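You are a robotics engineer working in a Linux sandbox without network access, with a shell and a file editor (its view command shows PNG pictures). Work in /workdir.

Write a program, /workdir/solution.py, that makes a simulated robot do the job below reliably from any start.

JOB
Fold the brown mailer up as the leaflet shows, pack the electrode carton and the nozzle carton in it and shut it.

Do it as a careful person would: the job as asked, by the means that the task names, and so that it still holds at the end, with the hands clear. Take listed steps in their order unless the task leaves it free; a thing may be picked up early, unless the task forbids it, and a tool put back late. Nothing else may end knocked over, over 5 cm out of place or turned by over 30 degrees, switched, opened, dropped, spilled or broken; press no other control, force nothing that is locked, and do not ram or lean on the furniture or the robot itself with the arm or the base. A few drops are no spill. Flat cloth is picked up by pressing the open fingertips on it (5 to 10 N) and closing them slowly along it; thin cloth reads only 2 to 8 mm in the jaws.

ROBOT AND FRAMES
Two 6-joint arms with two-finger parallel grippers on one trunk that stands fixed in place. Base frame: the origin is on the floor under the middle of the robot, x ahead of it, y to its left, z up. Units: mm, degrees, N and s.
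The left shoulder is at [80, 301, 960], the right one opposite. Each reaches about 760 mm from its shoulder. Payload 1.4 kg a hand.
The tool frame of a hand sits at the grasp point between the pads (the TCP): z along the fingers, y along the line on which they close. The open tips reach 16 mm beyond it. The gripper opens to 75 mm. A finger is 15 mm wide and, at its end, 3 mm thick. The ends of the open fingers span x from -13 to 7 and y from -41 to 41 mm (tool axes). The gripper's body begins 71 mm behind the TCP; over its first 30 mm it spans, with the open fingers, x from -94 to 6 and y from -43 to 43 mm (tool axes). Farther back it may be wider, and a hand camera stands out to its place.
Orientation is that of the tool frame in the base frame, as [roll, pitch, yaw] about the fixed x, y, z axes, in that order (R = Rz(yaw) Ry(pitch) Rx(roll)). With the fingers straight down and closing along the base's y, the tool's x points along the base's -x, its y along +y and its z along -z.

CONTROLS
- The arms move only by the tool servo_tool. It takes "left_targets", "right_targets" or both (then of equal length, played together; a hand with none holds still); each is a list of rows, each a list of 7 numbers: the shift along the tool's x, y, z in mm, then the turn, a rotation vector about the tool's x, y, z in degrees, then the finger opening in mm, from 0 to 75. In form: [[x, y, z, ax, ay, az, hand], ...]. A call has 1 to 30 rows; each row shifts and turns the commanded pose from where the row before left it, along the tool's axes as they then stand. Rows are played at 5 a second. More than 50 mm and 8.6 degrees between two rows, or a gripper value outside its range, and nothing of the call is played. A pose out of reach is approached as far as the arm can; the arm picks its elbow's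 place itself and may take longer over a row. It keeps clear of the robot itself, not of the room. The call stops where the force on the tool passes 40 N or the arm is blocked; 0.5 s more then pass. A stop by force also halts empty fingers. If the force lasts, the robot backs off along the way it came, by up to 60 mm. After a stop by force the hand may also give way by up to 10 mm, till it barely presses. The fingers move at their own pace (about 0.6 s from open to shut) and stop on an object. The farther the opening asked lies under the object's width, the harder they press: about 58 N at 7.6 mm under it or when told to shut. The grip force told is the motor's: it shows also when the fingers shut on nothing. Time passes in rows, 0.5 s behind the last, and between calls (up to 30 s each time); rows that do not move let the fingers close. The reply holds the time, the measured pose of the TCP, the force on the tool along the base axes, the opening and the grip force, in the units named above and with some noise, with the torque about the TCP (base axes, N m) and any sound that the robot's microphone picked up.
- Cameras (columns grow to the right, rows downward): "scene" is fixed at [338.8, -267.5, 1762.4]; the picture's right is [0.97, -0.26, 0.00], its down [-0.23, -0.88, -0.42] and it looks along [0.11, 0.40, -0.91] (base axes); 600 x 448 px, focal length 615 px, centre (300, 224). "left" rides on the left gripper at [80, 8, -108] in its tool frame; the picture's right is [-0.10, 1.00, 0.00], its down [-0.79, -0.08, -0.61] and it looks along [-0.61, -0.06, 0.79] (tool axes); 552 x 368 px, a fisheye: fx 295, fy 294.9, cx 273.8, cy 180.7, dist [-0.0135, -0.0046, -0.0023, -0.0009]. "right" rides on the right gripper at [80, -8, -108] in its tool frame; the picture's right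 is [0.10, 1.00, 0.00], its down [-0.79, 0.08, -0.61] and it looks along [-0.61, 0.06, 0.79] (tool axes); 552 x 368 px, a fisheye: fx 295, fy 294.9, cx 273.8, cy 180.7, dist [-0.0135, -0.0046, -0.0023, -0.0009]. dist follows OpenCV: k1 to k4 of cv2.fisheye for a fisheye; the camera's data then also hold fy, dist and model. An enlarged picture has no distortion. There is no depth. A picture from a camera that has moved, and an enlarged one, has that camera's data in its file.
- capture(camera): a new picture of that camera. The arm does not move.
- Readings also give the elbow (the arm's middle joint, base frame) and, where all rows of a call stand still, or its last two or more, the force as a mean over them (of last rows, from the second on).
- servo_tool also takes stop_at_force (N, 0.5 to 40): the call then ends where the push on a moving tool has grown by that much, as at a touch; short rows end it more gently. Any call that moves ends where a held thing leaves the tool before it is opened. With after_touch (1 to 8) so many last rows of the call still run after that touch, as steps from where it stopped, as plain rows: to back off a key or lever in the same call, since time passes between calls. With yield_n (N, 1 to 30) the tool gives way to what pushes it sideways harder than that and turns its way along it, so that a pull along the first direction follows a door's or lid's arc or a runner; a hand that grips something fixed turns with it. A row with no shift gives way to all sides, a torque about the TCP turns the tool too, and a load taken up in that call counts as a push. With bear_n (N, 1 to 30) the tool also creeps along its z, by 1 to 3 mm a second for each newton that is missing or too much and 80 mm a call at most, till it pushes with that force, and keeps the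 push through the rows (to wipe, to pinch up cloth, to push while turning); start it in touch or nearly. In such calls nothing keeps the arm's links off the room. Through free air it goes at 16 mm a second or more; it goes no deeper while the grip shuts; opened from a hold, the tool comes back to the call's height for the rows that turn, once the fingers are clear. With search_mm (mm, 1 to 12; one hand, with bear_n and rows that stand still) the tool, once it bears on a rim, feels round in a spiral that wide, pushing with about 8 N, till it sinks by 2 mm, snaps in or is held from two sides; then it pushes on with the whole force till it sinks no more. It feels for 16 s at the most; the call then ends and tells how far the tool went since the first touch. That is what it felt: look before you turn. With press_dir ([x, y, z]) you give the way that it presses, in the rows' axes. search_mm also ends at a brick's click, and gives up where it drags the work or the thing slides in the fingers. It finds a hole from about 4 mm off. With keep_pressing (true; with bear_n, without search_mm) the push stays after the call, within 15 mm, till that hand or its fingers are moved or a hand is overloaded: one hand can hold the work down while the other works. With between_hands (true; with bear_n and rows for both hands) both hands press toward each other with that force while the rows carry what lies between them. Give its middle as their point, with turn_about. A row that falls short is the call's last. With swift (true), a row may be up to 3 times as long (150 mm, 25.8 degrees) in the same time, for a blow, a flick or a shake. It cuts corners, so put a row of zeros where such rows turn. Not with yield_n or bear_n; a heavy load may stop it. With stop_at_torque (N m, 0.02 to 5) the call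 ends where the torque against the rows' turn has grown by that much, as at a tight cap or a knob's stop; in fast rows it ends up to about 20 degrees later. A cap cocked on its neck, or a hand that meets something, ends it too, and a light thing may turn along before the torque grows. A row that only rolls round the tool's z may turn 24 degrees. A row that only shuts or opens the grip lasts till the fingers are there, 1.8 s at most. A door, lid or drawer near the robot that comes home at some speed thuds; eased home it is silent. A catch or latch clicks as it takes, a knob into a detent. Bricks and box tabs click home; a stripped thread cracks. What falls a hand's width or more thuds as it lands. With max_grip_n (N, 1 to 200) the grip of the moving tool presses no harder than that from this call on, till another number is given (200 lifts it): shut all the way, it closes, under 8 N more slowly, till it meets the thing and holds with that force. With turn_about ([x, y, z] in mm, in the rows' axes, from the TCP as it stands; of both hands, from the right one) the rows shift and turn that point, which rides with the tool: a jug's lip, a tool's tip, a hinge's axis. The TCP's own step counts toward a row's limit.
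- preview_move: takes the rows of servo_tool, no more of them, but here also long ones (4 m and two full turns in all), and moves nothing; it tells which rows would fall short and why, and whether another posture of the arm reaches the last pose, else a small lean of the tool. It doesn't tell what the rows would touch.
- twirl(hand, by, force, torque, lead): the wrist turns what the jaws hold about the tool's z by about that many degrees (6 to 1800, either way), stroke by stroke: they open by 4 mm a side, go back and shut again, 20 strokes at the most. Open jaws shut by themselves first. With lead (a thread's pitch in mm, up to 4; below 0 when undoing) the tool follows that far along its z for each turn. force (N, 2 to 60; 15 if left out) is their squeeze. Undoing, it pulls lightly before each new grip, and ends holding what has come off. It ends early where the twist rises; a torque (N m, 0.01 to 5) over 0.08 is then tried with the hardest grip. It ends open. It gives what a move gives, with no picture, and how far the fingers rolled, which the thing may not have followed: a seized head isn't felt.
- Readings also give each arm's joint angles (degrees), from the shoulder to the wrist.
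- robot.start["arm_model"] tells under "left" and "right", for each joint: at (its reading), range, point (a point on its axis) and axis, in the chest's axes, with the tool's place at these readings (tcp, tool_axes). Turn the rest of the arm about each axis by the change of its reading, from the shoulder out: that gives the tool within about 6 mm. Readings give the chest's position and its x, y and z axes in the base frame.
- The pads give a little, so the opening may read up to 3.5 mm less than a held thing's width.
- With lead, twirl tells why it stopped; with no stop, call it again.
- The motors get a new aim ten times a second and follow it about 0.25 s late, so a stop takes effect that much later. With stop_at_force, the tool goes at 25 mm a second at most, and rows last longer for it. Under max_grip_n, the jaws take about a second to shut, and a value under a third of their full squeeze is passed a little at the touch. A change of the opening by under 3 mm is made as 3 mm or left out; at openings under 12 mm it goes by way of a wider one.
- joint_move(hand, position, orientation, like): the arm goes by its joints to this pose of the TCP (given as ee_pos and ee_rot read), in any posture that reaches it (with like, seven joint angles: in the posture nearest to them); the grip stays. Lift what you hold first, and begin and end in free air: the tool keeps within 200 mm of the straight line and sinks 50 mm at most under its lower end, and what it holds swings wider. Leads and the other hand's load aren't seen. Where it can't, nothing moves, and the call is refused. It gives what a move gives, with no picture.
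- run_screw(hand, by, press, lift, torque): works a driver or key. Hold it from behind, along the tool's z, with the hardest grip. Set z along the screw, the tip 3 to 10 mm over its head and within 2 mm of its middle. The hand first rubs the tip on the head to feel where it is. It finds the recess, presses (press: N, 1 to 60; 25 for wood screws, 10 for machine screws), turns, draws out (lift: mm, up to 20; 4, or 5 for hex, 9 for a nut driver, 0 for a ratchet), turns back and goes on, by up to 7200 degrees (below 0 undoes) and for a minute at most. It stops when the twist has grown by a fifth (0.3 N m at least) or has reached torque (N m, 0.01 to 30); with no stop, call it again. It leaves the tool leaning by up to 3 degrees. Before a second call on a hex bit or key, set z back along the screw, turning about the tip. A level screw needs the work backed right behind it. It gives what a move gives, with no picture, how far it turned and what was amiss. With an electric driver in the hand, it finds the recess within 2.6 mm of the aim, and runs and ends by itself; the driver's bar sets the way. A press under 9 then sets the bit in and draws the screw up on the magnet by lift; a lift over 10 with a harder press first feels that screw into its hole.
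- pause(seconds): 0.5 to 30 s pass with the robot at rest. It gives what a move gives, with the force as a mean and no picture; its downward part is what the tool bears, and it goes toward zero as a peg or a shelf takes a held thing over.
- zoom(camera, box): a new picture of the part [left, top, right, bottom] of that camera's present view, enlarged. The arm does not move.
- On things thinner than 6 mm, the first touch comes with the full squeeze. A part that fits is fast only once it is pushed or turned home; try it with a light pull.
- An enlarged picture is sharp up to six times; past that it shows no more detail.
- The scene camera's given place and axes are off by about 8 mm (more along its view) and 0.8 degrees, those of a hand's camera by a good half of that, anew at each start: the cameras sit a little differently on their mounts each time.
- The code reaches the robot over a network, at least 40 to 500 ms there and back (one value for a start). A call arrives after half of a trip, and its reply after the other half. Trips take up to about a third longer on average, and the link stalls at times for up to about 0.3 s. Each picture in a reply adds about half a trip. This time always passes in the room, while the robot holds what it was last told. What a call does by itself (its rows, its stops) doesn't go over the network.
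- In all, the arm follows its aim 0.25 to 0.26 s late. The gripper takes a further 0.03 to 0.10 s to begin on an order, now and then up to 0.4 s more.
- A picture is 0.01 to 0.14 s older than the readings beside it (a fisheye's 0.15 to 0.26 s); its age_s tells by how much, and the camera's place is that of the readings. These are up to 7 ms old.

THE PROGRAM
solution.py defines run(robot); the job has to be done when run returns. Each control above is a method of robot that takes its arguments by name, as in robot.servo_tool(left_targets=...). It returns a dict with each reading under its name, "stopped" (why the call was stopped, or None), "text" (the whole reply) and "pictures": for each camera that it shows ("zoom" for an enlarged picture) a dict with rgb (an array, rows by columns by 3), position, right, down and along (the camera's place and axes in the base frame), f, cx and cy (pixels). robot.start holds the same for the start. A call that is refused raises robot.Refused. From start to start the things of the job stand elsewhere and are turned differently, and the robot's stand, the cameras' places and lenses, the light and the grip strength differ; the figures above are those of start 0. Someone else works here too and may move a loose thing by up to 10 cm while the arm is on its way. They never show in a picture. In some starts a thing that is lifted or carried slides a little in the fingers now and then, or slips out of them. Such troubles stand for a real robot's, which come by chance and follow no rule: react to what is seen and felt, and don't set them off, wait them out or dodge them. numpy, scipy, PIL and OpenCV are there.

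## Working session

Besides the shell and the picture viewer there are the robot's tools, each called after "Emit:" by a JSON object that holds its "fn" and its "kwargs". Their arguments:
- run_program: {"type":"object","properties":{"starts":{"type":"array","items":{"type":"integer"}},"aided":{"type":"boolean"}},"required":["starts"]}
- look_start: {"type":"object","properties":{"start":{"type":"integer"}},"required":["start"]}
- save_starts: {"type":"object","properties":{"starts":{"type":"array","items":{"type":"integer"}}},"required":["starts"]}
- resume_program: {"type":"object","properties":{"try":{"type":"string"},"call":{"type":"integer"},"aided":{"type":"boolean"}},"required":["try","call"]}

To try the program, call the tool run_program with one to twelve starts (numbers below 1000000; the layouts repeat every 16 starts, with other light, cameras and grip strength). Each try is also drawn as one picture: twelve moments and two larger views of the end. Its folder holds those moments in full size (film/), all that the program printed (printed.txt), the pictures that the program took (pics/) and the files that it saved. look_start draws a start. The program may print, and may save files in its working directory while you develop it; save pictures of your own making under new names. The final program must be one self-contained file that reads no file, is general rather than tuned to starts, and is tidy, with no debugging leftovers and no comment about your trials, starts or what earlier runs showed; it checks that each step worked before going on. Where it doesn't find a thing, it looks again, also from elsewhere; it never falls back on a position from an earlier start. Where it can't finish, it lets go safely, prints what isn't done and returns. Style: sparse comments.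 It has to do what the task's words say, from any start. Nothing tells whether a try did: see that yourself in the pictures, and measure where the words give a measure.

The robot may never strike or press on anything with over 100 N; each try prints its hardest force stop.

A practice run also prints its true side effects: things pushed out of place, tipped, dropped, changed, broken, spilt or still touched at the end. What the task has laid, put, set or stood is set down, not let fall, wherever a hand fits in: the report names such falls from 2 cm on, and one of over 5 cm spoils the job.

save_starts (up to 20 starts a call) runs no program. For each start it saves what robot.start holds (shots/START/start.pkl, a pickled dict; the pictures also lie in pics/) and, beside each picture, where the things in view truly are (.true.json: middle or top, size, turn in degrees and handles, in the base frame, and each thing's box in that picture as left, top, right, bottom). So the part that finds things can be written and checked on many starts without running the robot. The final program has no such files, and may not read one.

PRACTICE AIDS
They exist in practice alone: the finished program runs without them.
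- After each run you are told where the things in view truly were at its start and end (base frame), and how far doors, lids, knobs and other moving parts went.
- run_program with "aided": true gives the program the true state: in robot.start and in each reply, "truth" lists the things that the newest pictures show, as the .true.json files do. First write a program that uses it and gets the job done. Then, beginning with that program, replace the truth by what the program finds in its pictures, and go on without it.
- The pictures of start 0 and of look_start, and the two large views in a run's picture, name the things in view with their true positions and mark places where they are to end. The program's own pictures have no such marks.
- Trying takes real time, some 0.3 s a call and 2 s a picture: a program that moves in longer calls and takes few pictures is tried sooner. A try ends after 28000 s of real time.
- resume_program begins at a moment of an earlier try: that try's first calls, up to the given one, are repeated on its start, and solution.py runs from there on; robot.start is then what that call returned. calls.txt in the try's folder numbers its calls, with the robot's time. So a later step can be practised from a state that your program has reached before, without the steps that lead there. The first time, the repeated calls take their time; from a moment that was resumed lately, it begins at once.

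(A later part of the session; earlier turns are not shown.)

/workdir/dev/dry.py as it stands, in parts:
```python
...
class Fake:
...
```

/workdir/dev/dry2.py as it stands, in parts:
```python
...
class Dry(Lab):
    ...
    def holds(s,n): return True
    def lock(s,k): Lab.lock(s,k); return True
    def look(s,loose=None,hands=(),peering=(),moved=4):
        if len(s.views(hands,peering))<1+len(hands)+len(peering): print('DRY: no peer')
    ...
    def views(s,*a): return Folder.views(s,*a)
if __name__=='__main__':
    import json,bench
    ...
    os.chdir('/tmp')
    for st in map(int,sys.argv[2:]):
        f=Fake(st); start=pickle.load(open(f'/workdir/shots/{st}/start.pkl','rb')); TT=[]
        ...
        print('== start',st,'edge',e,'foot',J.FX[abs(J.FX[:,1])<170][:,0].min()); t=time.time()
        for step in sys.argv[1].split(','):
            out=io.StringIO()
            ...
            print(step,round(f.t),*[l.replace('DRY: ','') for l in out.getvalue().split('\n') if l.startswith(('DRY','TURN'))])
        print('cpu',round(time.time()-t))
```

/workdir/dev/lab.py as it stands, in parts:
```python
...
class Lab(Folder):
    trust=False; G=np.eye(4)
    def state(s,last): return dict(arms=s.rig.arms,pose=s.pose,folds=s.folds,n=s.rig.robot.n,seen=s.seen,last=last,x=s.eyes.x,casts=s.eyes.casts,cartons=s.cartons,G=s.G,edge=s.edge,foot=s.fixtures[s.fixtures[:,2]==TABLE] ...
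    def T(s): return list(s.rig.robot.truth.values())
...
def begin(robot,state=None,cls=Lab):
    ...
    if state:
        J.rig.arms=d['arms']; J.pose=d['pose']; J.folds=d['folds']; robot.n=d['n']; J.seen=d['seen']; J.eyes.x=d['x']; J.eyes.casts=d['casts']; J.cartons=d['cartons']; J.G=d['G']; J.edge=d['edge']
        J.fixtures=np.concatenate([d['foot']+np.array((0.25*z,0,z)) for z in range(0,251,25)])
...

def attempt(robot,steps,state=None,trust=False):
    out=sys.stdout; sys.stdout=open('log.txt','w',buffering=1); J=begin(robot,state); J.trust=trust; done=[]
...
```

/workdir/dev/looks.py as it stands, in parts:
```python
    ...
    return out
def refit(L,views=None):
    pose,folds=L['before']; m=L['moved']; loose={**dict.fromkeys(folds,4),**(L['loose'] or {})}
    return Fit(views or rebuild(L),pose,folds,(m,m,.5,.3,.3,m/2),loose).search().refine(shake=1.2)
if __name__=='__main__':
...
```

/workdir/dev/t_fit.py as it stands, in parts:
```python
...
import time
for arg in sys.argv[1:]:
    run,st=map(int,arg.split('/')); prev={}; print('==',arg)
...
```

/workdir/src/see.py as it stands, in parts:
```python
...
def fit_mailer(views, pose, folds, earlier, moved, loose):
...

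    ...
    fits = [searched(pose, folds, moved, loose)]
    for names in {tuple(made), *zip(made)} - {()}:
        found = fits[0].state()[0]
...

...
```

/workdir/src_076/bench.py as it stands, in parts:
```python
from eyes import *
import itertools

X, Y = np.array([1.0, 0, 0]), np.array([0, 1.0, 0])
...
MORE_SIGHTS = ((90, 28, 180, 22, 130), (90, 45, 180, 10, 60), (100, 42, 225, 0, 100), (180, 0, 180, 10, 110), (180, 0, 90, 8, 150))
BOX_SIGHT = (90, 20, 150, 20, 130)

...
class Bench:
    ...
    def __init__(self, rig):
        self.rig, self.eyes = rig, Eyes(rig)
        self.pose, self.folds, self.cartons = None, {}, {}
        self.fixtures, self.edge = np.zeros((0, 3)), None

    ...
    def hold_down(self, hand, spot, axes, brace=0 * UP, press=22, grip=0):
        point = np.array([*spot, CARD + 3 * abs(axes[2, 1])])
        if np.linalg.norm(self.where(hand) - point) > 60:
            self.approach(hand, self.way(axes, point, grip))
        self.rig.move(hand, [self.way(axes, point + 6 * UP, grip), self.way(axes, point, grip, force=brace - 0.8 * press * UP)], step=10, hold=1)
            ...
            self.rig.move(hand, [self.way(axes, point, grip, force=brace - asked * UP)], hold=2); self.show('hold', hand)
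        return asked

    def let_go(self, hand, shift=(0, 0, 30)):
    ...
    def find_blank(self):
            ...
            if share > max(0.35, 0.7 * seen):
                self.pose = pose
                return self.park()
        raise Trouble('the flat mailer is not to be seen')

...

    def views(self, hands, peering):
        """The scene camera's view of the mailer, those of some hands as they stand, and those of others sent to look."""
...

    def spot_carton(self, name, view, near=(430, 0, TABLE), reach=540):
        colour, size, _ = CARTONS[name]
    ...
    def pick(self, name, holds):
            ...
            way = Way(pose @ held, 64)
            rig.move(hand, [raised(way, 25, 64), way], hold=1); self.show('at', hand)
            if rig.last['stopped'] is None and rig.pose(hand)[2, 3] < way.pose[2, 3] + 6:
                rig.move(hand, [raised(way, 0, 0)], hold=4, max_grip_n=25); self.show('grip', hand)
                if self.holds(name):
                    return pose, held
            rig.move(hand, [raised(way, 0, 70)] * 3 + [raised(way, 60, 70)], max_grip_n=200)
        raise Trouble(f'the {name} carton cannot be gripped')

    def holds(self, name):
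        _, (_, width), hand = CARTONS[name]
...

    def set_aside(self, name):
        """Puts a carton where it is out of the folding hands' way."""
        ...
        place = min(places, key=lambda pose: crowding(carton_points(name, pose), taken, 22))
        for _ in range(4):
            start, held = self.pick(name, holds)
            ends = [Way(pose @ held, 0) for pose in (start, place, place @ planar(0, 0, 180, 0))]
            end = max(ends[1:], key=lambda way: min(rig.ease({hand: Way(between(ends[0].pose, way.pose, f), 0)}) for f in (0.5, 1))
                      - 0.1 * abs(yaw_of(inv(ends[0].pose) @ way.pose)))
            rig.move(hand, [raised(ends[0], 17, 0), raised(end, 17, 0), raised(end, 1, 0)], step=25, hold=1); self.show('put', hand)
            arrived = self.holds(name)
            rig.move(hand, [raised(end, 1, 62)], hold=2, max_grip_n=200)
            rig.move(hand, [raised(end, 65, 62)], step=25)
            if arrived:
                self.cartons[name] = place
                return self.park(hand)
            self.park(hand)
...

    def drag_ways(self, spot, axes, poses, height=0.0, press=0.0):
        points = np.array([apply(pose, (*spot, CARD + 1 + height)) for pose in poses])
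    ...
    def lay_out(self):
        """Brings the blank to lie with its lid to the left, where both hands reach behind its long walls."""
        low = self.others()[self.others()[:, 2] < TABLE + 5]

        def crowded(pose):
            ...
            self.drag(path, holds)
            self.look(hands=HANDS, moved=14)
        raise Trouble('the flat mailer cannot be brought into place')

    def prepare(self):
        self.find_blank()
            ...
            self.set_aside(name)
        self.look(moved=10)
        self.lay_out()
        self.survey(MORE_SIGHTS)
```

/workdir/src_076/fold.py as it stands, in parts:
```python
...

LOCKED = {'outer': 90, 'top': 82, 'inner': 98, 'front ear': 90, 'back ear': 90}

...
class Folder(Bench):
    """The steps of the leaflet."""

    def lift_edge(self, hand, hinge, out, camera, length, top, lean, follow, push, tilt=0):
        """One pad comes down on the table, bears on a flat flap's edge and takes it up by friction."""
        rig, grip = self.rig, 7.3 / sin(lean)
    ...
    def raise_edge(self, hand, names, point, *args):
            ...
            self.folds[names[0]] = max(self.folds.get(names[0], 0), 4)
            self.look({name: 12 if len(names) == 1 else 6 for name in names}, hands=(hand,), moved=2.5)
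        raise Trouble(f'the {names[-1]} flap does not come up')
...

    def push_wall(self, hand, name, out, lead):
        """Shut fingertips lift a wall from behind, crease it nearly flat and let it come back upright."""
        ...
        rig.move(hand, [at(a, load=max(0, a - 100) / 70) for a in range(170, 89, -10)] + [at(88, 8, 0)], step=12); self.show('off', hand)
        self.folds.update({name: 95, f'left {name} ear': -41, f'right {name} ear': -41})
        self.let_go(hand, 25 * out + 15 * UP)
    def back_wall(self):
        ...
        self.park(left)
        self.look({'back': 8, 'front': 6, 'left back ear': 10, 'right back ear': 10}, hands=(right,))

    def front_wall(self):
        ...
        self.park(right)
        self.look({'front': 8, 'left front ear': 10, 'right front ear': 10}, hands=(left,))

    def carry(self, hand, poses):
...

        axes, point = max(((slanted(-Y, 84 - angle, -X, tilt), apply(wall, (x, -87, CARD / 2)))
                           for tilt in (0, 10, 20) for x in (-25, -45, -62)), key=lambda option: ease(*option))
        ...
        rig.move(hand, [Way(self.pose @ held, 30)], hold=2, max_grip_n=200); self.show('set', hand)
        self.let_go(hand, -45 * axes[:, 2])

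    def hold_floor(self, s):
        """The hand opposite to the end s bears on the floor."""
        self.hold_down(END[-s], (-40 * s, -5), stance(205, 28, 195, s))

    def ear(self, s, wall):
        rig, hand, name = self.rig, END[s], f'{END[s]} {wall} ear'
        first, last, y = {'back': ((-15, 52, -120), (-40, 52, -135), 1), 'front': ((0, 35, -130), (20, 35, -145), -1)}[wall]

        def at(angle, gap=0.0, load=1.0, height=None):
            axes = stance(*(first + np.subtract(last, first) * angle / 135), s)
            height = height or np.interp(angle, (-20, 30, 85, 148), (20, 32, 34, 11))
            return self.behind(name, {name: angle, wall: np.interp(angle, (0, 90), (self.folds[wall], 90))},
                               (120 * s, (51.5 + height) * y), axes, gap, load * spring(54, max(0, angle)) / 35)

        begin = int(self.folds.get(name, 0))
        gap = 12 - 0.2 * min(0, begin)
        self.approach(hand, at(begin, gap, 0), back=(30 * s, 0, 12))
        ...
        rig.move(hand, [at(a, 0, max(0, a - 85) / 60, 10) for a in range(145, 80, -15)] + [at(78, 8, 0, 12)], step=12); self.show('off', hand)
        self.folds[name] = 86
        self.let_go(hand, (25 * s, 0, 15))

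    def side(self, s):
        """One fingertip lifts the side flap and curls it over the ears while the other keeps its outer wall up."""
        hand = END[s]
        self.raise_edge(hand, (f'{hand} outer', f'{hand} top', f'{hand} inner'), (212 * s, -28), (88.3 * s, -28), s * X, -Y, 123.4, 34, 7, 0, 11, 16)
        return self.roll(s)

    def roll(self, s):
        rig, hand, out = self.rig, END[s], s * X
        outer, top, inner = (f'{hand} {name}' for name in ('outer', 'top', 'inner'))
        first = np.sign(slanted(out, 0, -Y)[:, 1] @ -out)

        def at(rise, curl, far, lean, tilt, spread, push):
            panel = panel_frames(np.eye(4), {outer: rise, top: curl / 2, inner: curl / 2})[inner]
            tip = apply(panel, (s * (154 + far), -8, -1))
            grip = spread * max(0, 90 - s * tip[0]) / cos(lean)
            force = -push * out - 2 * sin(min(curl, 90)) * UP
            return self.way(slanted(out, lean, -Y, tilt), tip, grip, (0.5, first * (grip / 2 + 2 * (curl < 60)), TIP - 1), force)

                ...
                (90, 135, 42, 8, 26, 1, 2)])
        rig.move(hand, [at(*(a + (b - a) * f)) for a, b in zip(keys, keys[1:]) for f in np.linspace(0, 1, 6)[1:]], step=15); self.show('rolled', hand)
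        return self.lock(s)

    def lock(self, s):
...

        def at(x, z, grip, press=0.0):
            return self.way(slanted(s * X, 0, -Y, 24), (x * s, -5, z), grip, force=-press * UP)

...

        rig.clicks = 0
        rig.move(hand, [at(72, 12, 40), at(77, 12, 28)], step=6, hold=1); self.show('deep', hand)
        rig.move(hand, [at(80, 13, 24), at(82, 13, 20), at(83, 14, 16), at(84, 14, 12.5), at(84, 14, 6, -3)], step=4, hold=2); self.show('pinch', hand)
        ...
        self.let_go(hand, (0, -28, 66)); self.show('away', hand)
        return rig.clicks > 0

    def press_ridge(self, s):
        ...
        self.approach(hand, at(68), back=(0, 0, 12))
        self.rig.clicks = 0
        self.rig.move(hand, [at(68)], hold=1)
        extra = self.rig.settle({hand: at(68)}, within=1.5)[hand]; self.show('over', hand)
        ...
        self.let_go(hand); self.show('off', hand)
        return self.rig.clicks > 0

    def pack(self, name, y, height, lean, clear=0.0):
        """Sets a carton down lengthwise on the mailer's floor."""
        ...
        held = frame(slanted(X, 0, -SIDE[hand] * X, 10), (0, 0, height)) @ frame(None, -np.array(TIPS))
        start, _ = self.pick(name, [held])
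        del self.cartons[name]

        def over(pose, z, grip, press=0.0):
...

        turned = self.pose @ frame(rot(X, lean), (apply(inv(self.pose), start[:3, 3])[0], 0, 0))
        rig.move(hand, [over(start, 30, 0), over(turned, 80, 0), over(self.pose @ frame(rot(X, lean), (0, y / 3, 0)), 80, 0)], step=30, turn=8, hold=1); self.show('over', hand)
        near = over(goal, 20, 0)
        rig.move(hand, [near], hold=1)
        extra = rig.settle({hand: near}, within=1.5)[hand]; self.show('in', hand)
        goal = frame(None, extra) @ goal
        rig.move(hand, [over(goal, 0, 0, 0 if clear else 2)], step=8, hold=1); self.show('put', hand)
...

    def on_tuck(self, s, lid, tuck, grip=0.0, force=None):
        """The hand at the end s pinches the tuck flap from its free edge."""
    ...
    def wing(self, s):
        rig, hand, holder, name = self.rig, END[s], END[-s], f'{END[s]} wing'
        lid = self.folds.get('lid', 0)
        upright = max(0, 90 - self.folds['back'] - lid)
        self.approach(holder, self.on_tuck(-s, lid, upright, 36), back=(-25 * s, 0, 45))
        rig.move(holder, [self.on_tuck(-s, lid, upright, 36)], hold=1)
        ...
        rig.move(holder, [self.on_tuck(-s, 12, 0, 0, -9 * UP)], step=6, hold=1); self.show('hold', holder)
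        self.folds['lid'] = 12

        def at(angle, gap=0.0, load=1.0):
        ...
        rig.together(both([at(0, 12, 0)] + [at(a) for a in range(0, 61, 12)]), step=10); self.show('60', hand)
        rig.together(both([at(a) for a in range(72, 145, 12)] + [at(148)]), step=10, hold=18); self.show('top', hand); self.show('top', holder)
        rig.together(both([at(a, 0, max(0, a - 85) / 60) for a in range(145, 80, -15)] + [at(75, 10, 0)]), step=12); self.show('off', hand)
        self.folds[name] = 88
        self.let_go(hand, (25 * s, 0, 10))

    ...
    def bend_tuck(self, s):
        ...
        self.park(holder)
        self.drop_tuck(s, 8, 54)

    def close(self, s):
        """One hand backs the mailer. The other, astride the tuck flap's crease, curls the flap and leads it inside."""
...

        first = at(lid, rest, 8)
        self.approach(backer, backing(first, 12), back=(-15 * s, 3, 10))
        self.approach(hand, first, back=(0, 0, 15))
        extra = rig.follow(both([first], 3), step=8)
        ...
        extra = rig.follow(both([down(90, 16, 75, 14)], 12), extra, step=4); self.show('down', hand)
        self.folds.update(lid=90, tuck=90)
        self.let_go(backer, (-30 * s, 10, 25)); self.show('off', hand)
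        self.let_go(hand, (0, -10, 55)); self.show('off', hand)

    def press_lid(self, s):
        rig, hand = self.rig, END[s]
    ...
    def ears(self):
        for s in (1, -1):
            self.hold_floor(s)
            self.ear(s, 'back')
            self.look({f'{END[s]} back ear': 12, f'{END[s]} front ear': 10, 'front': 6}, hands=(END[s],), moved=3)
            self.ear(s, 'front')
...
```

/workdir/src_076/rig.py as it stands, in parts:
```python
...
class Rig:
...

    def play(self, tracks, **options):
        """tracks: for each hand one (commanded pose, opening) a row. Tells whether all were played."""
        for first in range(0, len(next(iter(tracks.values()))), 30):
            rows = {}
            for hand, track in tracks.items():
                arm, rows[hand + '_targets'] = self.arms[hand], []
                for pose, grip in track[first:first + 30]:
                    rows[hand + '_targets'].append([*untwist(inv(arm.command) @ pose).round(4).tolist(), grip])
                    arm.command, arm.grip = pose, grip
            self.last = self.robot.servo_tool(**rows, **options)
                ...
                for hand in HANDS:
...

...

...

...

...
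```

```bash
cd /workdir; python3 - <<'E'
def sub(p,*pairs):
    s=open(p).read()
    for a,b in pairs:
        assert s.count(a)==1,(p,a,s.count(a))
        s=s.replace(a,b)
    open(p,'w').write(s)
def cut(p,a,b,new):
    s=open(p).read(); i=s.index(a); j=s.index(b,i) if b else len(s)
    open(p,'w').write(s[:i]+new+s[j:])

sub('src/see.py',("for names in {tuple(made), *zip(made)} - {()}:","for names in sorted({tuple(made), *zip(made)} - {()}):"))
cut('src/rig.py','    def play(self','    def together','''    def play(self, tracks, **options):
        """tracks: for each hand one (commanded pose, opening) a row."""
        for first in range(0, len(next(iter(tracks.values()))), 30):
            rows = {}
            for hand, track in tracks.items():
                poses, grips = zip(*track[first:first + 30])
                steps = [untwist(inv(a) @ b).round(4).tolist() for a, b in zip((self.arms[hand].command, *poses), poses)]
                rows[hand + '_targets'] = [[*step, grip] for step, grip in zip(steps, grips)]
            try:
                self.last = self.robot.servo_tool(**rows, **options)
            except self.robot.Refused as refusal:
                raise Trouble(f'a move was refused ({refusal})')
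            self.clicks += 'click' in str(self.last.get('heard'))
            for hand, track in tracks.items():
                self.arms[hand].command, self.arms[hand].grip = track[:first + 30][-1]
            for hand in HANDS:
                if self.last['stopped'] or f'{hand} hand out of reach' in self.last['text']:
                    log('INTERRUPTED', self.last['stopped'], [(k, v) for k, v in self.last.items() if 'reach' in k])
                    self.resync(hand)
            if 'held thing left' in str(self.last['stopped']):
                return
            if self.last['stopped']:
                raise Trouble('a hand has met something in its way')

''')
sub('src/rig.py',("        return self.play({hand: track[1:]","        self.play({hand: track[1:]"),("        return self.together({hand: ways}, **options)","        self.together({hand: ways}, **options)"),
('''        if not self.play({hand: track + track[-1:] * hold}):
            raise Trouble(f'the {hand} hand was stopped on its way')
        reading = read_pose(self.last, hand)
        if np.linalg.norm(reading[:3, 3] - arm.command[:3, 3]) > 12:
            log('DRIFT', hand, reading[:3, 3] - arm.command[:3, 3])
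            arm.command = reading
''','''        self.play({hand: track + track[-1:] * hold})
        miss = np.linalg.norm(read_pose(self.last, hand)[:3, 3] - track[-1][0][:3, 3])
        if miss > 20:
            log('DRIFT', hand, miss)
            self.resync(hand)
            raise Trouble(f'the {hand} hand has not got to {pose[:3, 3].round()}')
'''))

sub('src/bench.py',("BOX_SIGHT = (90, 20, 150, 20, 130)","BOX_SIGHT, TOP_SIGHT, END_SIGHT = (90, 20, 150, 20, 130), (180, 10, 90, -10, 110), (180, 20, 90, 38, 70)"),
("        self.pose, self.folds, self.cartons = None, {}, {}\n","        self.pose, self.folds, self.checked, self.cartons = None, {}, {}, {}\n"),
('''        if np.linalg.norm(self.where(hand) - point) > 60:
''','''        away = np.linalg.norm(self.where(hand) - point)
        if away < 12 and self.rig.force(hand)[2] > 0.7 * press:
            return
        if away > 60:
'''),("        return asked\n",""),
('''                self.pose = pose
                return self.park()''','''                self.pose = pose
                self.park()
                return'''),
('''            self.look(hands=HANDS, moved=14)''','''            self.look(HANDS, moved=14)'''))
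cut('src/bench.py','    def views(self','    def spot_carton','''    def views(self, hands, sight, moved):
        """The scene camera's view of the mailer and those of some hands, as they stand or sent to look."""
        if sight:
            self.park()
        points = mailer_points(self.pose, self.folds)[::8]
        views = [self.eyes.take('scene', np.concatenate([points + shift for shift in 2 * moved * BALL * (1, 1, 0)]))]
        for hand in hands:
            if sight:
                self.park()
            views.append(self.peer(hand, apply(self.pose, (0, 15, 0)), *sight) if sight else self.eyes.take(hand))
        return [view for view in views if view]

    def look(self, hands=(), sight=None, moved=4.0, loose=(), least=0.6):
        """Finds the mailer anew. Of the folds seen, it takes over the loose ones and those that are far from what was meant."""
        fit = fit_mailer(self.views(hands, sight, moved), self.pose, self.folds, self.checked, moved, dict(loose))
        if fit.support() < least:
            raise Trouble('the mailer does not look as it should')
        pose, seen = fit.state()
        self.pose = planar(*pose[:2, 3], yaw_of(pose))
        self.folds.update({name: angle for name, angle in seen.items() if name in loose or abs(angle - self.folds[name]) > 10})
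        self.checked = dict(self.folds)
        return fit

    def withdraw(self):
        """Sets down or lets go of what the hands hold, and parks them."""
        rig = self.rig
        for hand in HANDS:
            if np.linalg.norm(rig.pose(hand)[:3, 3] - PARK[hand][:3, 3]) > 20:
                with contextlib.suppress(Trouble):
                    if rig.squeeze(hand) > 8 and rig.width(hand) > 25:
                        rig.move(hand, [raised(Way(rig.pose(hand), 0), TABLE + 20 - rig.pose(hand)[2, 3], 0)], stop_at_force=12)
                with contextlib.suppress(Trouble):
                    pose, grip = rig.pose(hand), rig.width(hand) + 14 * (rig.squeeze(hand) > 3 and rig.width(hand) > 1.5)
                    rig.move(hand, [Way(pose, grip)], hold=2, max_grip_n=200)
                    rig.move(hand, [raised(Way(pose @ frame(None, (0, 0, -40)), 0), 20, grip)])
        for hand in HANDS:
            with contextlib.suppress(Trouble):
                self.park(hand)
        self.park()

    def regain(self):
        """Clears the view and seeks the mailer over a wide area, from several sides."""
        for sight, moved in ((BOX_SIGHT, 25), (FIRST_SIGHTS[0], 50), (TOP_SIGHT, 70)):
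            with contextlib.suppress(Trouble):
                self.withdraw()
                self.look(HANDS, sight, moved)
                self.park()
                return
        self.withdraw()
        self.look(HANDS, BOX_SIGHT, 25, least=0.45)
        self.park()

''')
cut('src/bench.py','            rig.move(hand, [raised(way, 25, 64), way]','        raise Trouble(f\'the {name} carton cannot be gripped','''            rig.move(hand, [raised(way, 25, 64), way], hold=1); self.show('at', hand)
            still_there = self.spot_carton(name, self.eyes.take(hand), pose[:3, 3], 130)
            still_there &= np.linalg.norm((self.cartons[name] - pose)[:2, 3]) < 15
            if still_there and rig.pose(hand)[2, 3] < way.pose[2, 3] + 6:
                rig.move(hand, [raised(way, 0, 0)], hold=4, max_grip_n=25); self.show('grip', hand)
                if self.holds(name):
                    return pose, held
            rig.move(hand, [raised(way, 0, 70)] * 3 + [raised(way, 60, 70)], max_grip_n=200)
''')
cut('src/bench.py','        for _ in range(4):\n            start, held = self.pick','    def drag_ways','''        start, held = self.pick(name, holds)
        ends = [Way(pose @ held, 0) for pose in (start, place, place @ planar(0, 0, 180, 0))]
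        end = max(ends[1:], key=lambda way: min(rig.ease({hand: Way(between(ends[0].pose, way.pose, f), 0)}) for f in (0.5, 1))
                  - 0.1 * abs(yaw_of(inv(ends[0].pose) @ way.pose)))
        self.bear(name, [raised(ends[0], 17, 0), raised(end, 17, 0), raised(end, 1, 0)], step=25); self.show('put', hand)
        rig.move(hand, [raised(end, 1, 62)], hold=2, max_grip_n=200)
        rig.move(hand, [raised(end, 65, 62)], step=25)
        self.cartons[name] = place
        self.park(hand)

''')
sub('src/bench.py',('''    def set_aside(self, name):''','''    def bear(self, name, ways, **options):
        self.cartons.pop(name, None)
        self.rig.move(CARTONS[name][2], ways, hold=1, **options)
        if not self.holds(name):
            raise Trouble(f'the {name} carton has slipped out')

    def set_aside(self, name):'''),("import itertools\n","import contextlib\nimport itertools\n"),
('''        low = self.others()[self.others()[:, 2] < TABLE + 5]
''','''        self.look(moved=10)
        low = self.others()[self.others()[:, 2] < TABLE + 5]
'''),
('''< 14:
                return
''','''< 14:
                self.survey(MORE_SIGHTS)
                return
'''))
cut('src/bench.py','    def prepare(self)',None,'''    def get_bearings(self):
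        self.find_blank()
        self.take_stock()
        views = self.survey(FIRST_SIGHTS)
        self.edge = find_edge(views + [self.eyes.take('scene')], self.pose)
        self.take_stock()
''')

p='src/fold.py'
sub(p,("LOCKED = {'outer': 90, 'top': 82, 'inner': 98, 'front ear': 90, 'back ear': 90}","LOCKED = {'outer': 90, 'top': 82, 'inner': 98, 'front ear': 89, 'back ear': 89}"),
('''    """The steps of the leaflet."""
''','''    """The steps of the leaflet."""

    home = None
'''),
("self.look({name: 12 if len(names) == 1 else 6 for name in names}, hands=(hand,), moved=2.5)","self.look([hand], moved=2.5, loose={name: 12 if len(names) == 1 else 6 for name in names})"),
('''    def push_wall(self''','''    def loosen_front(self):
        self.hold_down('left', (22, 28), slanted(Y, 50, -X), -5 * Y)
        self.raise_front(6, 0.7)
        self.let_go('left', (0, 25, 50))

    def push_wall(self'''),
("self.folds.update({name: 95, f'left {name} ear': -41, f'right {name} ear': -41})","self.folds.update({name: 94, f'left {name} ear': -40, f'right {name} ear': -40})"),
("        self.look({'back': 8, 'front': 6, 'left back ear': 10, 'right back ear': 10}, hands=(right,))","        self.look([right])"),
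("        self.look({'front': 8, 'left front ear': 10, 'right front ear': 10}, hands=(left,))","        self.look([left])"),
('''        self.let_go(hand, -45 * axes[:, 2])
''','''        self.let_go(hand, -45 * axes[:, 2])

    def recentre(self):
        """Once it has its long walls, the mailer is kept with its lid away from the robot, where the hands reach both ends."""
        for _ in range(3):
            off = inv(self.home) @ self.pose
            if np.linalg.norm(off[:2, 3]) < 16 and abs(yaw_of(off)) < 6:
                return
            self.withdraw()
            self.carry('left', [between(self.pose, self.home, 0.5), self.home])
            self.look(['left'], BOX_SIGHT, moved=8)
        raise Trouble('the mailer cannot be brought into place')

    def turn_round(self):
        low = self.fixtures[(self.fixtures[:, 2] == TABLE) & (abs(self.fixtures[:, 1]) < 170), 0]
        self.home = planar(np.clip(low.min(initial=900) - 170, 385, 395), 0, -90)
        self.recentre()
'''),
("apply(wall, (x, -87, CARD / 2)))","apply(wall, (x, -89, CARD / 2)))"),
('''        begin = int(self.folds.get(name, 0))
''','''        self.hold_floor(s)
        begin = int(self.folds.get(name, 0))
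'''),
('''        self.folds[name] = 86
        self.let_go(hand, (25 * s, 0, 15))
''','''        self.folds.update({name: 85, wall: 83})
        self.let_go(hand, (25 * s, 0, 15))
        if (s, wall) == (1, 'front'):
            self.release_floor(s)
        self.look([hand], moved=3)
'''),
('''    def ear(self, s, wall):''','''    def release_floor(self, s):
        self.let_go(END[-s], (-30 * s, 0, 70))
        self.park(END[-s])

    def ear(self, s, wall):'''),
('''        hand = END[s]
        self.raise_edge(hand, (f'{hand} outer', f'{hand} top', f'{hand} inner'), (212 * s, -28), (88.3 * s, -28), s * X, -Y, 123.4, 34, 7, 0, 11, 16)
        return self.roll(s)
''','''        hand = END[s]
        panels = [f'{hand} {name}' for name in ('outer', 'top', 'inner')]
        self.hold_floor(s)
        self.raise_edge(hand, panels, (212 * s, -28), (88.3 * s, -28), s * X, -Y, 123.4, 34, 7, 0, 11, 16)
        self.rig.clicks = 0
        self.roll(s)
        self.lock(s)
        self.park(hand)
        self.release_floor(s)
        self.look([END[-s]], BOX_SIGHT)
        if not self.rig.clicks and self.folds[panels[0]] == LOCKED['outer']:
            self.park()
            self.press_ridge(s)
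            self.look([END[-s]], BOX_SIGHT)
'''),
("; self.show('rolled', hand)\n        return self.lock(s)\n","; self.show('rolled', hand)\n"),
("        rig.clicks = 0\n        rig.move(hand, [at(72","        rig.move(hand, [at(72"),
("        return rig.clicks > 0\n",""),("        return self.rig.clicks > 0\n",""),("        self.rig.clicks = 0\n        self.rig.move(hand, [at(68)]","        self.rig.move(hand, [at(68)]"),
('''        start, _ = self.pick(name, [held])
        del self.cartons[name]
''','''        start, _ = self.pick(name, [held])
'''),
('''        turned = self.pose @ frame(rot(X, lean), (apply(inv(self.pose), start[:3, 3])[0], 0, 0))
        rig.move(hand, [over(start, 30, 0), over(turned, 80, 0), over(self.pose @ frame(rot(X, lean), (0, y / 3, 0)), 80, 0)], step=30, turn=8, hold=1); self.show('over', hand)
''','''        far = apply(inv(self.pose), start[:3, 3])[0]
        near = np.sign(far) * 195
        passes = [(max(far, near, key=abs), 0, 25), (near, 0, 25), (0.9 * near, 0, 78), (0, y / 3, 78)]
        self.bear(name, [over(start, 22, 0)] + [over(self.pose @ frame(rot(X, lean), at), 0, 0) for at in passes], step=30, turn=8); self.show('over', hand)
'''),
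('''        near = over(goal, 20, 0)
        rig.move(hand, [near], hold=1)
        extra = rig.settle({hand: near}, within=1.5)[hand]; self.show('in', hand)
''','''        self.bear(name, [over(goal, 20, 0)])
        extra = rig.settle({hand: over(goal, 20, 0)}, within=1.5)[hand]; self.show('in', hand)
'''),
("    def pack(self, name, y","    def put_in(self, name, y"),
('''    def on_tuck(self''','''    def inside(self, name):
        """The corners of a carton that shows through the mailer's mouth, or None."""
        colour, size, hand = CARTONS[name]
        mouth = apply(self.pose, shell(-79, 79, -50, 50, 60, 60, 25))
        found = []
        for view in self.look([hand], TOP_SIGHT).views:
            view.open *= cv2.fillConvexPoly(0 * view.open, cv2.convexHull(view.project(mouth).round().astype(np.int32)), 1)
            found.append(find_carton(view, colour, size, apply(self.pose, CARD * UP), 60))
        self.show_found(name, found)
        pose, score = max(found, key=lambda option: option[1])
        return carton_points(name, inv(self.pose) @ pose) if score > 0.5 else None

    def pack(self, name):
        self.park()
        if name in self.cartons or self.inside(name) is None:
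            self.park()
            if name == 'electrode':
                self.put_in(name, 3, 6, 11)
                self.nudge('left')
            else:
                self.put_in(name, 26, 8, 16, 8)
                self.let_go('right', (0, -25, 60))
        points = self.inside(name)
        if points is None or (abs(points[:, :2]).max(0) > (76, 54)).any():
            raise Trouble(f'the {name} carton does not lie within the walls')

    def on_tuck(self'''),
('''        lid = self.folds.get('lid', 0)
        upright = max(0, 90 - self.folds['back'] - lid)
''','''        lid = self.folds['lid']
        upright = max(self.folds['tuck'], 90 - self.folds['back'] - lid)
        self.park()
'''),
("        self.folds['lid'] = 12\n","        self.folds.update(lid=12, tuck=0)\n"),
("step=10, hold=18); self.show('top', hand); self.show('top', holder)\n","step=10, hold=4); self.show('top', hand); self.show('top', holder)\n        rig.robot.pause(seconds=6)\n"),
("        self.folds[name] = 88\n","        self.folds[name] = 91\n"),
("        self.drop_tuck(s, 8, 54)\n","        self.drop_tuck(s, 8, 54)\n        self.folds.update(lid=3, tuck=51)\n"),
('''        first = at(lid, rest, 8)
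''','''        first = at(lid, rest, 8)
        self.park()
'''),
("        self.folds.update(lid=90, tuck=90)\n","        self.folds.update(lid=91, tuck=88)\n"),
('''        self.let_go(hand, (0, -10, 55)); self.show('off', hand)
''','''        self.let_go(hand, (0, -10, 55)); self.show('off', hand)
        self.look([hand], END_SIGHT)
'''))
cut(p,'    def press_lid',None,'''    def first_wing(self):
        self.wing(1)
        self.drop_tuck(-1, 5, 0)
        self.look(['right'], BOX_SIGHT)

    def wing_and_tuck(self):
        self.wing(-1)
        self.park('left')
        self.bend_tuck(1)
        self.look(['right'], BOX_SIGHT)

    def steps(self):
        """What is to be done, the folds that it leaves, and how."""
        return [('finding the mailer', {}, self.get_bearings),
                *((f'moving the {name} carton aside', {}, self.set_aside, name) for name in CARTONS),
                ('laying the mailer out', {}, self.lay_out),
                ('lifting the front flap', {}, self.loosen_front),
                ('the back wall', {'back': 94}, self.back_wall),
                ('the front wall', {'front': 94}, self.front_wall),
                ('turning the mailer', {}, self.turn_round),
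                *((f'the {END[s]} {wall} ear', {f'{END[s]} {wall} ear': 85}, self.ear, s, wall) for s in (1, -1) for wall in ('back', 'front')),
                *((f'the {END[s]} side wall', {f'{END[s]} {name}': angle for name, angle in LOCKED.items()}, self.side, s) for s in (-1, 1)),
                *((f'packing the {name} carton', {}, self.pack, name) for name in CARTONS),
                ('the right wing', {'right wing': 91}, self.first_wing),
                ('the left wing and the tuck flap', {'left wing': 91, 'tuck': 51}, self.wing_and_tuck),
                ('shutting the lid', {'lid': 91, 'tuck': 88}, self.close, 1)]

    def achieve(self, folds, step, *args):
        """Repeats a step, with a fresh look in between, till it has gone through and the pictures show its folds."""
        def made():
            return all(self.folds[name] > angle - 10 for name, angle in folds.items())

        for _ in range(4):
            try:
                if self.home is not None:
                    self.recentre()
                step(*args)
                if made():
                    return
                trouble = Trouble('the card has sprung back')
            except Trouble as error:
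                trouble = error
            print(f'Looking again: {trouble}.')
            self.folds.update(folds)
            self.withdraw() if self.edge is None else self.regain()
            if folds and made():
                return
        raise trouble


def run(robot):
    folder = Folder(Rig(robot))
    steps = folder.steps()
    try:
        while steps:
            folder.achieve(*steps[0][1:])
            del steps[0]
        print('The mailer is folded, packed and shut.')
    except Trouble as trouble:
        print(f'Giving up: {trouble}. Not done:', ', '.join(step[0] for step in steps) + '.')
    with contextlib.suppress(Trouble):
        folder.withdraw()
''')

p='dev/lab.py'
sub(p,("n=s.rig.robot.n,seen=s.seen,","n=s.rig.robot.n,checked=s.checked,home=s.home,seen=s.seen,"),
("J.G=d['G'];","J.G=d['G']; J.checked=d.get('checked',dict(d['folds'])); J.home=d.get('home');"))
cut(p,'    def look(s,loose','    def spot_carton','''    def look(s,hands=(),sight=None,moved=4.0,loose=(),least=.6):
        before=s.pose,dict(s.folds); checked=dict(s.checked); tag=sys._getframe(1).f_code.co_name; import bench
        def spy(*a): s.fit=fit_mailer(*a); return s.fit
        bench.fit_mailer=spy; s.fit=None
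        try: return Folder.look(s,hands,sight,moved,loose,least)
        finally:
            if s.fit:
                fit=s.fit; T=s.T(); P=true_pose(T); A=angles(T); pose,F=fit.state(); txt=''
                s.dump('looks',dict(n=s.rig.robot.n,tag=tag,views=s.kept,before=before,checked=checked,loose=dict(loose),moved=moved,pose=None if P is None else s.G@P,folds=A,T=T,G=s.G))
                if P is not None: d=inv(s.G@P)@pose; txt='err %.1f,%.1f/%.1f'%(*d[:2,3],yaw_of(d))
                for k,v in A.items():
                    e=F.get(k,0)-v; b=s.folds.get(k,0)-v
                    if abs(e)>6 or abs(b)>6 or k in loose or abs(before[1].get(k,0)-checked.get(k,0))>25: txt+=f' {ab(k)}={v:.0f}'+(f'({e:+.0f})' if abs(e)>2 else '')
                print(s.rig.robot.n,'LOOK',tag,len(fit.views),'sup %.2f/%d'%(fit.support(),fit.met.sum()),txt,'t',round(s.rig.last['t']))
    def show_found(s,name,found):
        t=thing(s.T(),name+' carton'); c=apply(inv(s.pose)@s.G,t['centre']) if t else np.zeros(3)
        print('INSIDE',name,c.round(),t and (round(wrap(t['yaw']-yaw_of(s.pose),180)),t['tilt']),*['%s %.2f'%(((inv(s.pose)@p)[:2,3]-c[:2]).round(),sc) for p,sc in found])
''')
cut(p,'def attempt(',None,'''def attempt(robot,steps=slice(None),state=None):
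    out=sys.stdout; sys.stdout=open('log.txt','w',buffering=1); J=begin(robot,state); done='done'
    try:
        if callable(steps): steps(J)
        else:
            for k,(what,*step) in list(enumerate(J.steps()))[steps]:
                print('==',k,what,J.rig.robot.n); J.achieve(*step)
            J.withdraw()
    except Exception as e:
        print(traceback.format_exc()); done=traceback.format_exc().strip().split('\\n')[-1]
    sys.stdout=out; print(done,J.rig.robot.n,round(J.rig.last['t']),*[l for l in open('log.txt').read().split('\\n') if l.startswith('Looking')])
''')
sub(p,("    trust=False; G=np.eye(4)","    G=np.eye(4)"))
cut('dev/looks.py','def refit','if __name__','''def refit(L,views=None):
    return fit_mailer(views or rebuild(L),*L['before'],L.get('checked',L['before'][1]),L['moved'],L['loose'] or {})
''')
p='dev/dry2.py'
cut(p,'    def lock(s,k)','    def views','''    def lock(s,k): Lab.lock(s,k); s.rig.clicks=1
    def inside(s,n): s.look([CARTONS[n][2]],TOP_SIGHT); return np.zeros((1,3))
    def look(s,hands=(),sight=None,moved=4,loose=(),least=0):
        if len(s.views(hands,sight,moved))<1+len(hands): print('DRY: no peer')
        if loose: s.folds[list(loose)[0]]=14 if len(loose)==1 else 6
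    def spot_carton(s,*a): return True
''')
cut(p,"        for step in sys.argv[1]","        print('cpu'",'''        for what,*step in J.steps():
            out=io.StringIO()
            try:
                with contextlib.redirect_stdout(out): J.achieve(*step)
            except Trouble as x: print(out.getvalue(),what,'TROUBLE',x); break
            notes=[l.replace('DRY: ','') for l in out.getvalue().split('\\n') if l.startswith(('DRY','TURN','Looking'))]
            if notes: print(what,round(f.t),*notes)
''')
sub(p,("sys.argv[2:]","sys.argv[1:]"))
E
(python3 dev/dry2.py 1 8 > /tmp/a.txt 2>&1 & python3 dev/dry2.py 5 0 > /tmp/b.txt 2>&1; wait); cat /tmp/a.txt /tmp/b.txt | cut -c1-400
```

```text
== start 1 edge 261 foot 696.0
laying the mailer out 138 drag {'table': -7} drag {'table': -7}
the left side wall 487 lock {'other': 5}
the right side wall 589 lock {'other': 5}
the left wing and the tuck flap 786 bend_tuck {'other': 9}
cpu 29
== start 8 edge 150 foot 558.0
finding the mailer 35 sights left [True, False, True, True] sights right [True, False, True, True]
laying the mailer out 143 drag {'fixture': 12} drag {'table': -7} drag {'table': -8} drag {'table': -6}
the right back ear 322 approach {'fixture': 8} ear {'fixture': 10}
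the left side wall 493 lock {'other': 4}
the right side wall 596 lock {'other': 4}
the left wing and the tuck flap 794 bend_tuck {'other': 9}
shutting the lid 846 approach {'limit': 4, 'fixture': 9} close {'fixture': 9} close {'fixture': 11} close {'fixture': 10} close {'fixture': 9} close {'fixture': 2} let_go {'fixture': 4}
cpu 38
== start 5 edge 150 foot 549.0
moving the electrode carton aside 54 pick {'shelf': 6} pick {'shelf': 6} bear {'shelf': 6}
laying the mailer out 146 drag {'table': -7} drag {'table': -9} drag {'table': -7} drag {'table': -9} drag {'table': -7}
the right back ear 325 approach {'fixture': -4} ear {'fixture': -19}
the left side wall 495 lock {'other': 4}
the right side wall 595 lock {'other': 4}
the right wing 719 wing {'fixture': 11}
the left wing and the tuck flap 795 bend_tuck {'other': 9}
cpu 35
== start 0 edge 309 foot 765.0
laying the mailer out 153 drag {'table': -8} drag {'table': -6} drag {'table': -6}
the left side wall 502 lock {'other': 5}
the right side wall 603 lock {'other': 5}
the left wing and the tuck flap 801 bend_tuck {'other': 9}
cpu 29
```

```bash
cd /workdir; python3 - <<'E'
exec(open('/dev/stdin').read()) if 0 else None
def sub(p,*pairs):
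    s=open(p).read()
    for a,b in pairs:
        assert s.count(a)==1,(p,a,s.count(a))
        s=s.replace(a,b)
    open(p,'w').write(s)
sub('src/fold.py',('''        def at(x, z, grip, press=0.0):
            return self.way(slanted(s * X, 0, -Y, 24), (x * s''','''        def at(x, z, grip, press=0.0):
            return self.way(slanted(s * X, np.interp(x, (72, 82), (5, 0)), -Y, 24), (x * s'''))
E
cat > dev/ed.py <<'E'
def sub(p,*pairs):
    s=open(p).read()
    for a,b in pairs:
        assert s.count(a)==1,(p,a,s.count(a))
        s=s.replace(a,b)
    open(p,'w').write(s)
def cut(p,a,b,new):
    s=open(p).read(); i=s.index(a); j=s.index(b,i) if b else len(s)
    open(p,'w').write(s[:i]+new+s[j:])
E
python3 dev/dry2.py 1 | grep side; cat > solution.py <<'E'
import sys; sys.path.insert(0,'/workdir/dev')
from lab import *
def run(robot): attempt(robot)
E
```

```text
the left side wall 487 lock {'other': 11}
the right side wall 589 lock {'other': 11}
```

Emit:
{"fn": "run_program", "kwargs": {"starts": [48,50], "aided": true}}

```text
start 48: the program ran to its end; ended at 948 s after 441 calls; force stops 1, the hardest at 41 N; side effects: none; picture: runs/079_start48/film.png
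truly, at the start (base frame, mm): brown mailer middle [453.0, 150.0, 741.0], turned -125.0 degrees; electrode carton middle [400.0, 385.0, 748.0], turned -27.0 degrees; brown mailer inside top [456.0, 147.0, 743.0], turned -125.0 degrees; nozzle carton middle [399.0, -64.0, 748.0], turned 71.0 degrees; brown mailer left front ear middle [449.0, 283.0, 741.0], turned to -0.0 degrees (shut 90.0, open 0.0); brown mailer front wall middle [387.0, 196.0, 741.0], turned to 0.0 degrees (shut 90.0, open 0.0); brown mailer left outer wall middle [520.0, 246.0, 741.0], turned to -0.0 degrees (shut 90.0, open 0.0); brown mailer left wall top middle [539.0, 273.0, 741.0], turned to -0.0 degrees (shut 90.0, open 0.0); brown mailer left inner wall middle [557.0, 299.0, 741.0], turned to -0.0 degrees (shut 90.0, open 0.0); brown mailer right front ear middle [326.0, 107.0, 741.0], turned to -0.0 degrees (shut 90.0, open 0.0); brown mailer left back ear middle [580.0, 192.0, 741.0], turned to 0.0 degrees (shut 90.0, open 0.0); brown mailer right outer wall middle [385.0, 53.0, 741.0], turned to -0.0 degrees (shut 90.0, open 0.0); brown mailer back wall middle [519.0, 103.0, 741.0], turned to -0.0 degrees (shut 90.0, open 0.0); brown mailer right wall top middle [366.0, 26.0, 741.0], turned to -0.0 degrees (shut 90.0, open 0.0); brown mailer right inner wall middle [348.0, 0.0, 741.0], turned to -0.0 degrees (shut 90.0, open 0.0); brown mailer right back ear middle [457.0, 16.0, 741.0], turned to 0.0 degrees (shut 90.0, open 0.0)
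truly, at the end (base frame, mm): brown mailer middle [379.0, -1.0, 741.0], turned -90.0 degrees; electrode carton middle [357.0, -5.0, 751.0], turned -88.0 degrees; brown mailer inside top [383.0, -1.0, 743.0], turned -90.0 degrees
truly, parts that move: brown mailer left front ear turns from 90 (shut) to 0 (open) degrees: -0 at the start, -72.6 to 151.5 on the way, 89.4 at the end; brown mailer front wall turns from 90 (shut) to 0 (open) degrees: 0 at the start, -0.1 to 159.3 on the way, 89.2 at the end; brown mailer left outer wall turns from 90 (shut) to 0 (open) degrees: -0 at the start, -0.6 to 90.3 on the way, 89.6 at the end; brown mailer left wall top turns from 90 (shut) to 0 (open) degrees: -0 at the start, -0 to 92.2 on the way, 81.4 at the end; brown mailer left inner wall turns from 90 (shut) to 0 (open) degrees: -0 at the start, -1.6 to 111.1 on the way, 97.8 at the end; brown mailer right front ear turns from 90 (shut) to 0 (open) degrees: -0 at the start, -72.6 to 147.2 on the way, 89.4 at the end; brown mailer left back ear turns from 90 (shut) to 0 (open) degrees: 0 at the start, -73 to 146.4 on the way, 89.5 at the end; brown mailer right outer wall turns from 90 (shut) to 0 (open) degrees: -0 at the start, -0.1 to 90.4 on the way, 89.6 at the end
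done 441 948 Looking again: the mailer does not look as it should. Looking again: a hand has met something in its way.

start 50: the program ran to its end; ended at 949 s after 420 calls; force stops 0; side effects: none; picture: runs/079_start50/film.png
truly, at the start (base frame, mm): brown mailer middle [494.0, 38.0, 741.0], turned -121.0 degrees; electrode carton middle [392.0, 269.0, 748.0], turned 107.0 degrees; brown mailer inside top [497.0, 36.0, 743.0], turned -121.0 degrees; nozzle carton middle [563.0, -365.0, 748.0], turned -169.0 degrees; brown mailer front wall middle [425.0, 80.0, 741.0], turned to 0.0 degrees (shut 90.0, open 0.0); brown mailer right front ear middle [370.0, -13.0, 741.0], turned to -0.0 degrees (shut 90.0, open 0.0); brown mailer left front ear middle [481.0, 171.0, 741.0], turned to -0.0 degrees (shut 90.0, open 0.0); brown mailer right outer wall middle [433.0, -63.0, 741.0], turned to -0.0 degrees (shut 90.0, open 0.0); brown mailer right wall top middle [416.0, -91.0, 741.0], turned to -0.0 degrees (shut 90.0, open 0.0); brown mailer right inner wall middle [400.0, -118.0, 741.0], turned to -0.0 degrees (shut 90.0, open 0.0); brown mailer left outer wall middle [554.0, 139.0, 741.0], turned to -0.0 degrees (shut 90.0, open 0.0); brown mailer left wall top middle [571.0, 168.0, 741.0], turned to -0.0 degrees (shut 90.0, open 0.0); brown mailer back wall middle [563.0, -4.0, 741.0], turned to -0.0 degrees (shut 90.0, open 0.0); brown mailer right back ear middle [507.0, -95.0, 741.0], turned to 0.0 degrees (shut 90.0, open 0.0); brown mailer left inner wall middle [588.0, 195.0, 741.0], turned to -0.0 degrees (shut 90.0, open 0.0); brown mailer left back ear middle [617.0, 89.0, 741.0], turned to 0.0 degrees (shut 90.0, open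 0.0)
truly, at the end (base frame, mm): brown mailer middle [401.0, 1.0, 741.0], turned -89.0 degrees; electrode carton middle [375.0, 4.0, 751.0], turned 88.0 degrees; brown mailer inside top [405.0, 1.0, 743.0], turned -89.0 degrees; nozzle carton middle [426.0, 4.0, 751.0], turned -89.0 degrees
truly, parts that move: brown mailer front wall turns from 90 (shut) to 0 (open) degrees: 0 at the start, 0 to 158.2 on the way, 89.2 at the end; brown mailer right front ear turns from 90 (shut) to 0 (open) degrees: -0 at the start, -69.1 to 149.8 on the way, 89.4 at the end; brown mailer left front ear turns from 90 (shut) to 0 (open) degrees: -0 at the start, -69.1 to 150.5 on the way, 89.4 at the end; brown mailer right outer wall turns from 90 (shut) to 0 (open) degrees: -0 at the start, -0.1 to 90.4 on the way, 89.6 at the end; brown mailer right wall top turns from 90 (shut) to 0 (open) degrees: -0 at the start, -0.2 to 99.5 on the way, 81.5 at the end; brown mailer right inner wall turns from 90 (shut) to 0 (open) degrees: -0 at the start, -0 to 110.9 on the way, 97.7 at the end; brown mailer left outer wall turns from 90 (shut) to 0 (open) degrees: -0 at the start, -0.5 to 90.4 on the way, 89.5 at the end; brown mailer left wall top turns from 90 (shut) to 0 (open) degrees: -0 at the start, -0 to 90.4 on the way, 84.1 at the end
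done 420 949
```

```bash
cd /workdir; grep -E "LOOK|SPOT|INSIDE|edge at|click|INTERR|Looking|DRIFT" runs/079_start48/log.txt | cut -c1-190; echo; grep -E "SPOT|INSIDE|INTERR|Looking|DRIFT" runs/079_start50/log.txt| cut -c1-190; grep LOOK runs/079_start50/log.txt | tail -7
```

```text
4 SPOT electrode scene True 7.6,2.7/1
4 SPOT nozzle scene True 2.3,-6.6/-1
27 SPOT electrode scene True -1.6,0.5/0
27 SPOT nozzle scene True 0.5,-0.9/0
29 SPOT electrode left True -2.5,2.3/0
31 SPOT electrode left True -2.5,2.3/0
38 SPOT nozzle right True -2.0,0.4/0
40 SPOT nozzle right True -2.0,0.4/0
46 LOOK lay_out 1 sup 0.89/302 err -0.1,0.2/0.0 t 81
58 LOOK lay_out 3 sup 0.90/510 err 0.8,0.4/0.2 t 103
70 LOOK lay_out 3 sup 0.88/534 err 0.5,-1.2/-0.2 t 118
82 LOOK lay_out 3 sup 0.86/453 err -0.0,-0.5/-0.0 t 134
94 LOOK lay_out 3 sup 0.87/462 err -0.8,-0.4/-0.2 t 148
edge at 0.0
131 LOOK raise_edge 2 sup 0.82/199 err -0.4,-0.8/-0.3 front=16 t 225
edge at 15.1
edge at 0.0
142 LOOK raise_edge 2 sup 0.81/276 err -0.3,0.8/-0.0 tuck=1 lid=9(-4) back=-0(+3) t 248
edge at 24.2
156 LOOK back_wall 2 sup 0.80/412 err -0.5,-0.6/-0.1 back=94 Rbe=-40 t 285
edge at 15.1
171 LOOK front_wall 2 sup 0.74/307 err -1.3,-0.9/-0.2 front=94 Rfe=-40 Lfe=-40 t 325
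185 LOOK recentre 2 sup 0.91/688 err 0.4,-0.1/-0.2 t 361
195 LOOK ear 2 sup 0.16/75 err 8.1,-34.6/6.3 front=92(+7) Rbe=-40(+26) t 382
Looking again: the mailer does not look as it should.
207 LOOK regain 3 sup 0.90/1086 err 0.3,0.6/-0.1 Rbe=-40 t 407
219 LOOK recentre 2 sup 0.91/699 err 0.8,-0.3/-0.1 t 434
230 LOOK ear 2 sup 0.84/331 err 1.4,0.4/-0.2 Rbe=86 t 458
239 LOOK ear 2 sup 0.90/563 err 1.2,-0.3/-0.3 Rfe=84 t 478
250 LOOK ear 2 sup 0.86/345 err 0.5,0.3/-0.3 Lbe=83 t 504
257 LOOK ear 2 sup 0.89/371 err 0.2,-0.2/-0.4 Lfe=86 t 519
edge at 0.0
264 LOOK raise_edge 2 sup 0.79/344 err -0.0,1.0/-0.1 Linner=-2(+4) Ltop=6(-5) Louter=0 t 534
edge at 4.1
271 LOOK raise_edge 2 sup 0.78/340 err 0.1,0.4/-0.2 Linner=1(+4) Ltop=12(-8) Louter=1 t 546
edge at 14.9
INTERRUPTED stopped in row 3 (left hand): the force on the tool passed its limit at 41 N (the readings are from after the stop); the commanded pose is now the measured one []
INTERRUPTED stopped in row 3 (left hand): the force on the tool passed its limit at 41 N (the readings are from after the stop); the commanded pose is now the measured one []
Looking again: a hand has met something in its way.
292 LOOK regain 3 sup 0.89/996 err -0.2,-0.4/-0.3 Ltop=82 t 596
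edge at 0.0
305 LOOK raise_edge 2 sup 0.76/290 err 1.4,1.1/-0.2 Rinner=-2(+3) Rtop=5(-3) Router=-0 t 624
edge at 3.0
312 LOOK raise_edge 2 sup 0.82/320 err 0.6,1.6/-0.3 Rinner=1(+5) Rtop=12(-6) Router=0 t 637
edge at 13.8
319 press r [ 90 -10   6] [ 0 -2 26] g8.9/21 0,-1/0/0 Rinner=99.3 Rtop=81.1 heard=click
328 LOOK side 2 sup 0.91/677 err 0.7,-0.8/-0.6 Rtop=82 t 678
331 SPOT electrode left True 0.0,0.7/0
333 SPOT electrode left True -2.0,2.7/0
346 LOOK inside 2 sup 0.82/554 err 0.6,-1.3/-0.7 t 721
INSIDE electrode [  3. -20.  11.] (1, 0) [0. 0.] 0.74 [0. 2.] 0.80
349 SPOT nozzle right True -3.5,-3.3/-2
351 SPOT nozzle right True -5.5,-5.3/0
363 LOOK inside 2 sup 0.86/536 err 0.6,-2.3/-0.5 t 762
INSIDE nozzle [-4. 28. 11.] (1, 0) [0. 0.] 0.91 [ 2. -2.] 0.86
382 LOOK first_wing 2 sup 0.89/757 err 1.1,-1.3/-0.3 Rwing=94(-4) t 813
414 LOOK wing_and_tuck 2 sup 0.91/728 err 0.5,-0.9/-0.4 tuck=51(-2) Lwing=91 t 890
438 LOOK close 2 sup 0.84/563 err 1.7,-0.6/-0.0 lid=92(-4) tuck=88 t 940

4 SPOT electrode scene True 3.0,-7.2/-1
4 SPOT nozzle scene True -5.9,-4.0/1
27 SPOT electrode scene True 0.6,1.3/-0
27 SPOT nozzle scene True 0.2,-0.4/2
29 SPOT electrode left True -0.0,-0.7/-0
31 SPOT electrode left True 1.9,-1.2/-0
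38 SPOT nozzle right True 2.9,3.2/-0
40 SPOT nozzle right True 5.2,4.8/2
310 SPOT electrode left True 4.4,-2.7/0
312 SPOT electrode left True 8.4,-2.6/0
INSIDE electrode [ -1. -25.  11.] (-3, 0) [1. 1.] 0.82 [-1.  1.] 0.83
328 SPOT nozzle right True -2.9,2.4/0
330 SPOT nozzle right True -0.9,2.4/0
INSIDE nozzle [-1. 27. 11.] (0, 0) [-1. -1.] 0.88 [-3. -3.] 0.86
290 LOOK raise_edge 2 sup 0.84/343 err -0.6,-0.2/0.4 Rinner=1(+2) Rtop=12(-9) Router=-0(+3) t 614
307 LOOK side 2 sup 0.90/611 err -1.0,-0.7/0.5 Rtop=81 t 660
325 LOOK inside 2 sup 0.84/559 err -1.9,-1.0/0.5 t 707
342 LOOK inside 2 sup 0.86/476 err -1.7,-1.9/0.4 t 749
361 LOOK first_wing 2 sup 0.89/651 err -0.5,-0.3/0.2 Rwing=93 t 803
393 LOOK wing_and_tuck 2 sup 0.89/721 err -0.1,0.5/0.2 tuck=51(-2) Lwing=91 t 884
417 LOOK close 2 sup 0.88/610 err -0.3,0.0/0.7 lid=84 tuck=94(-3) t 940
```

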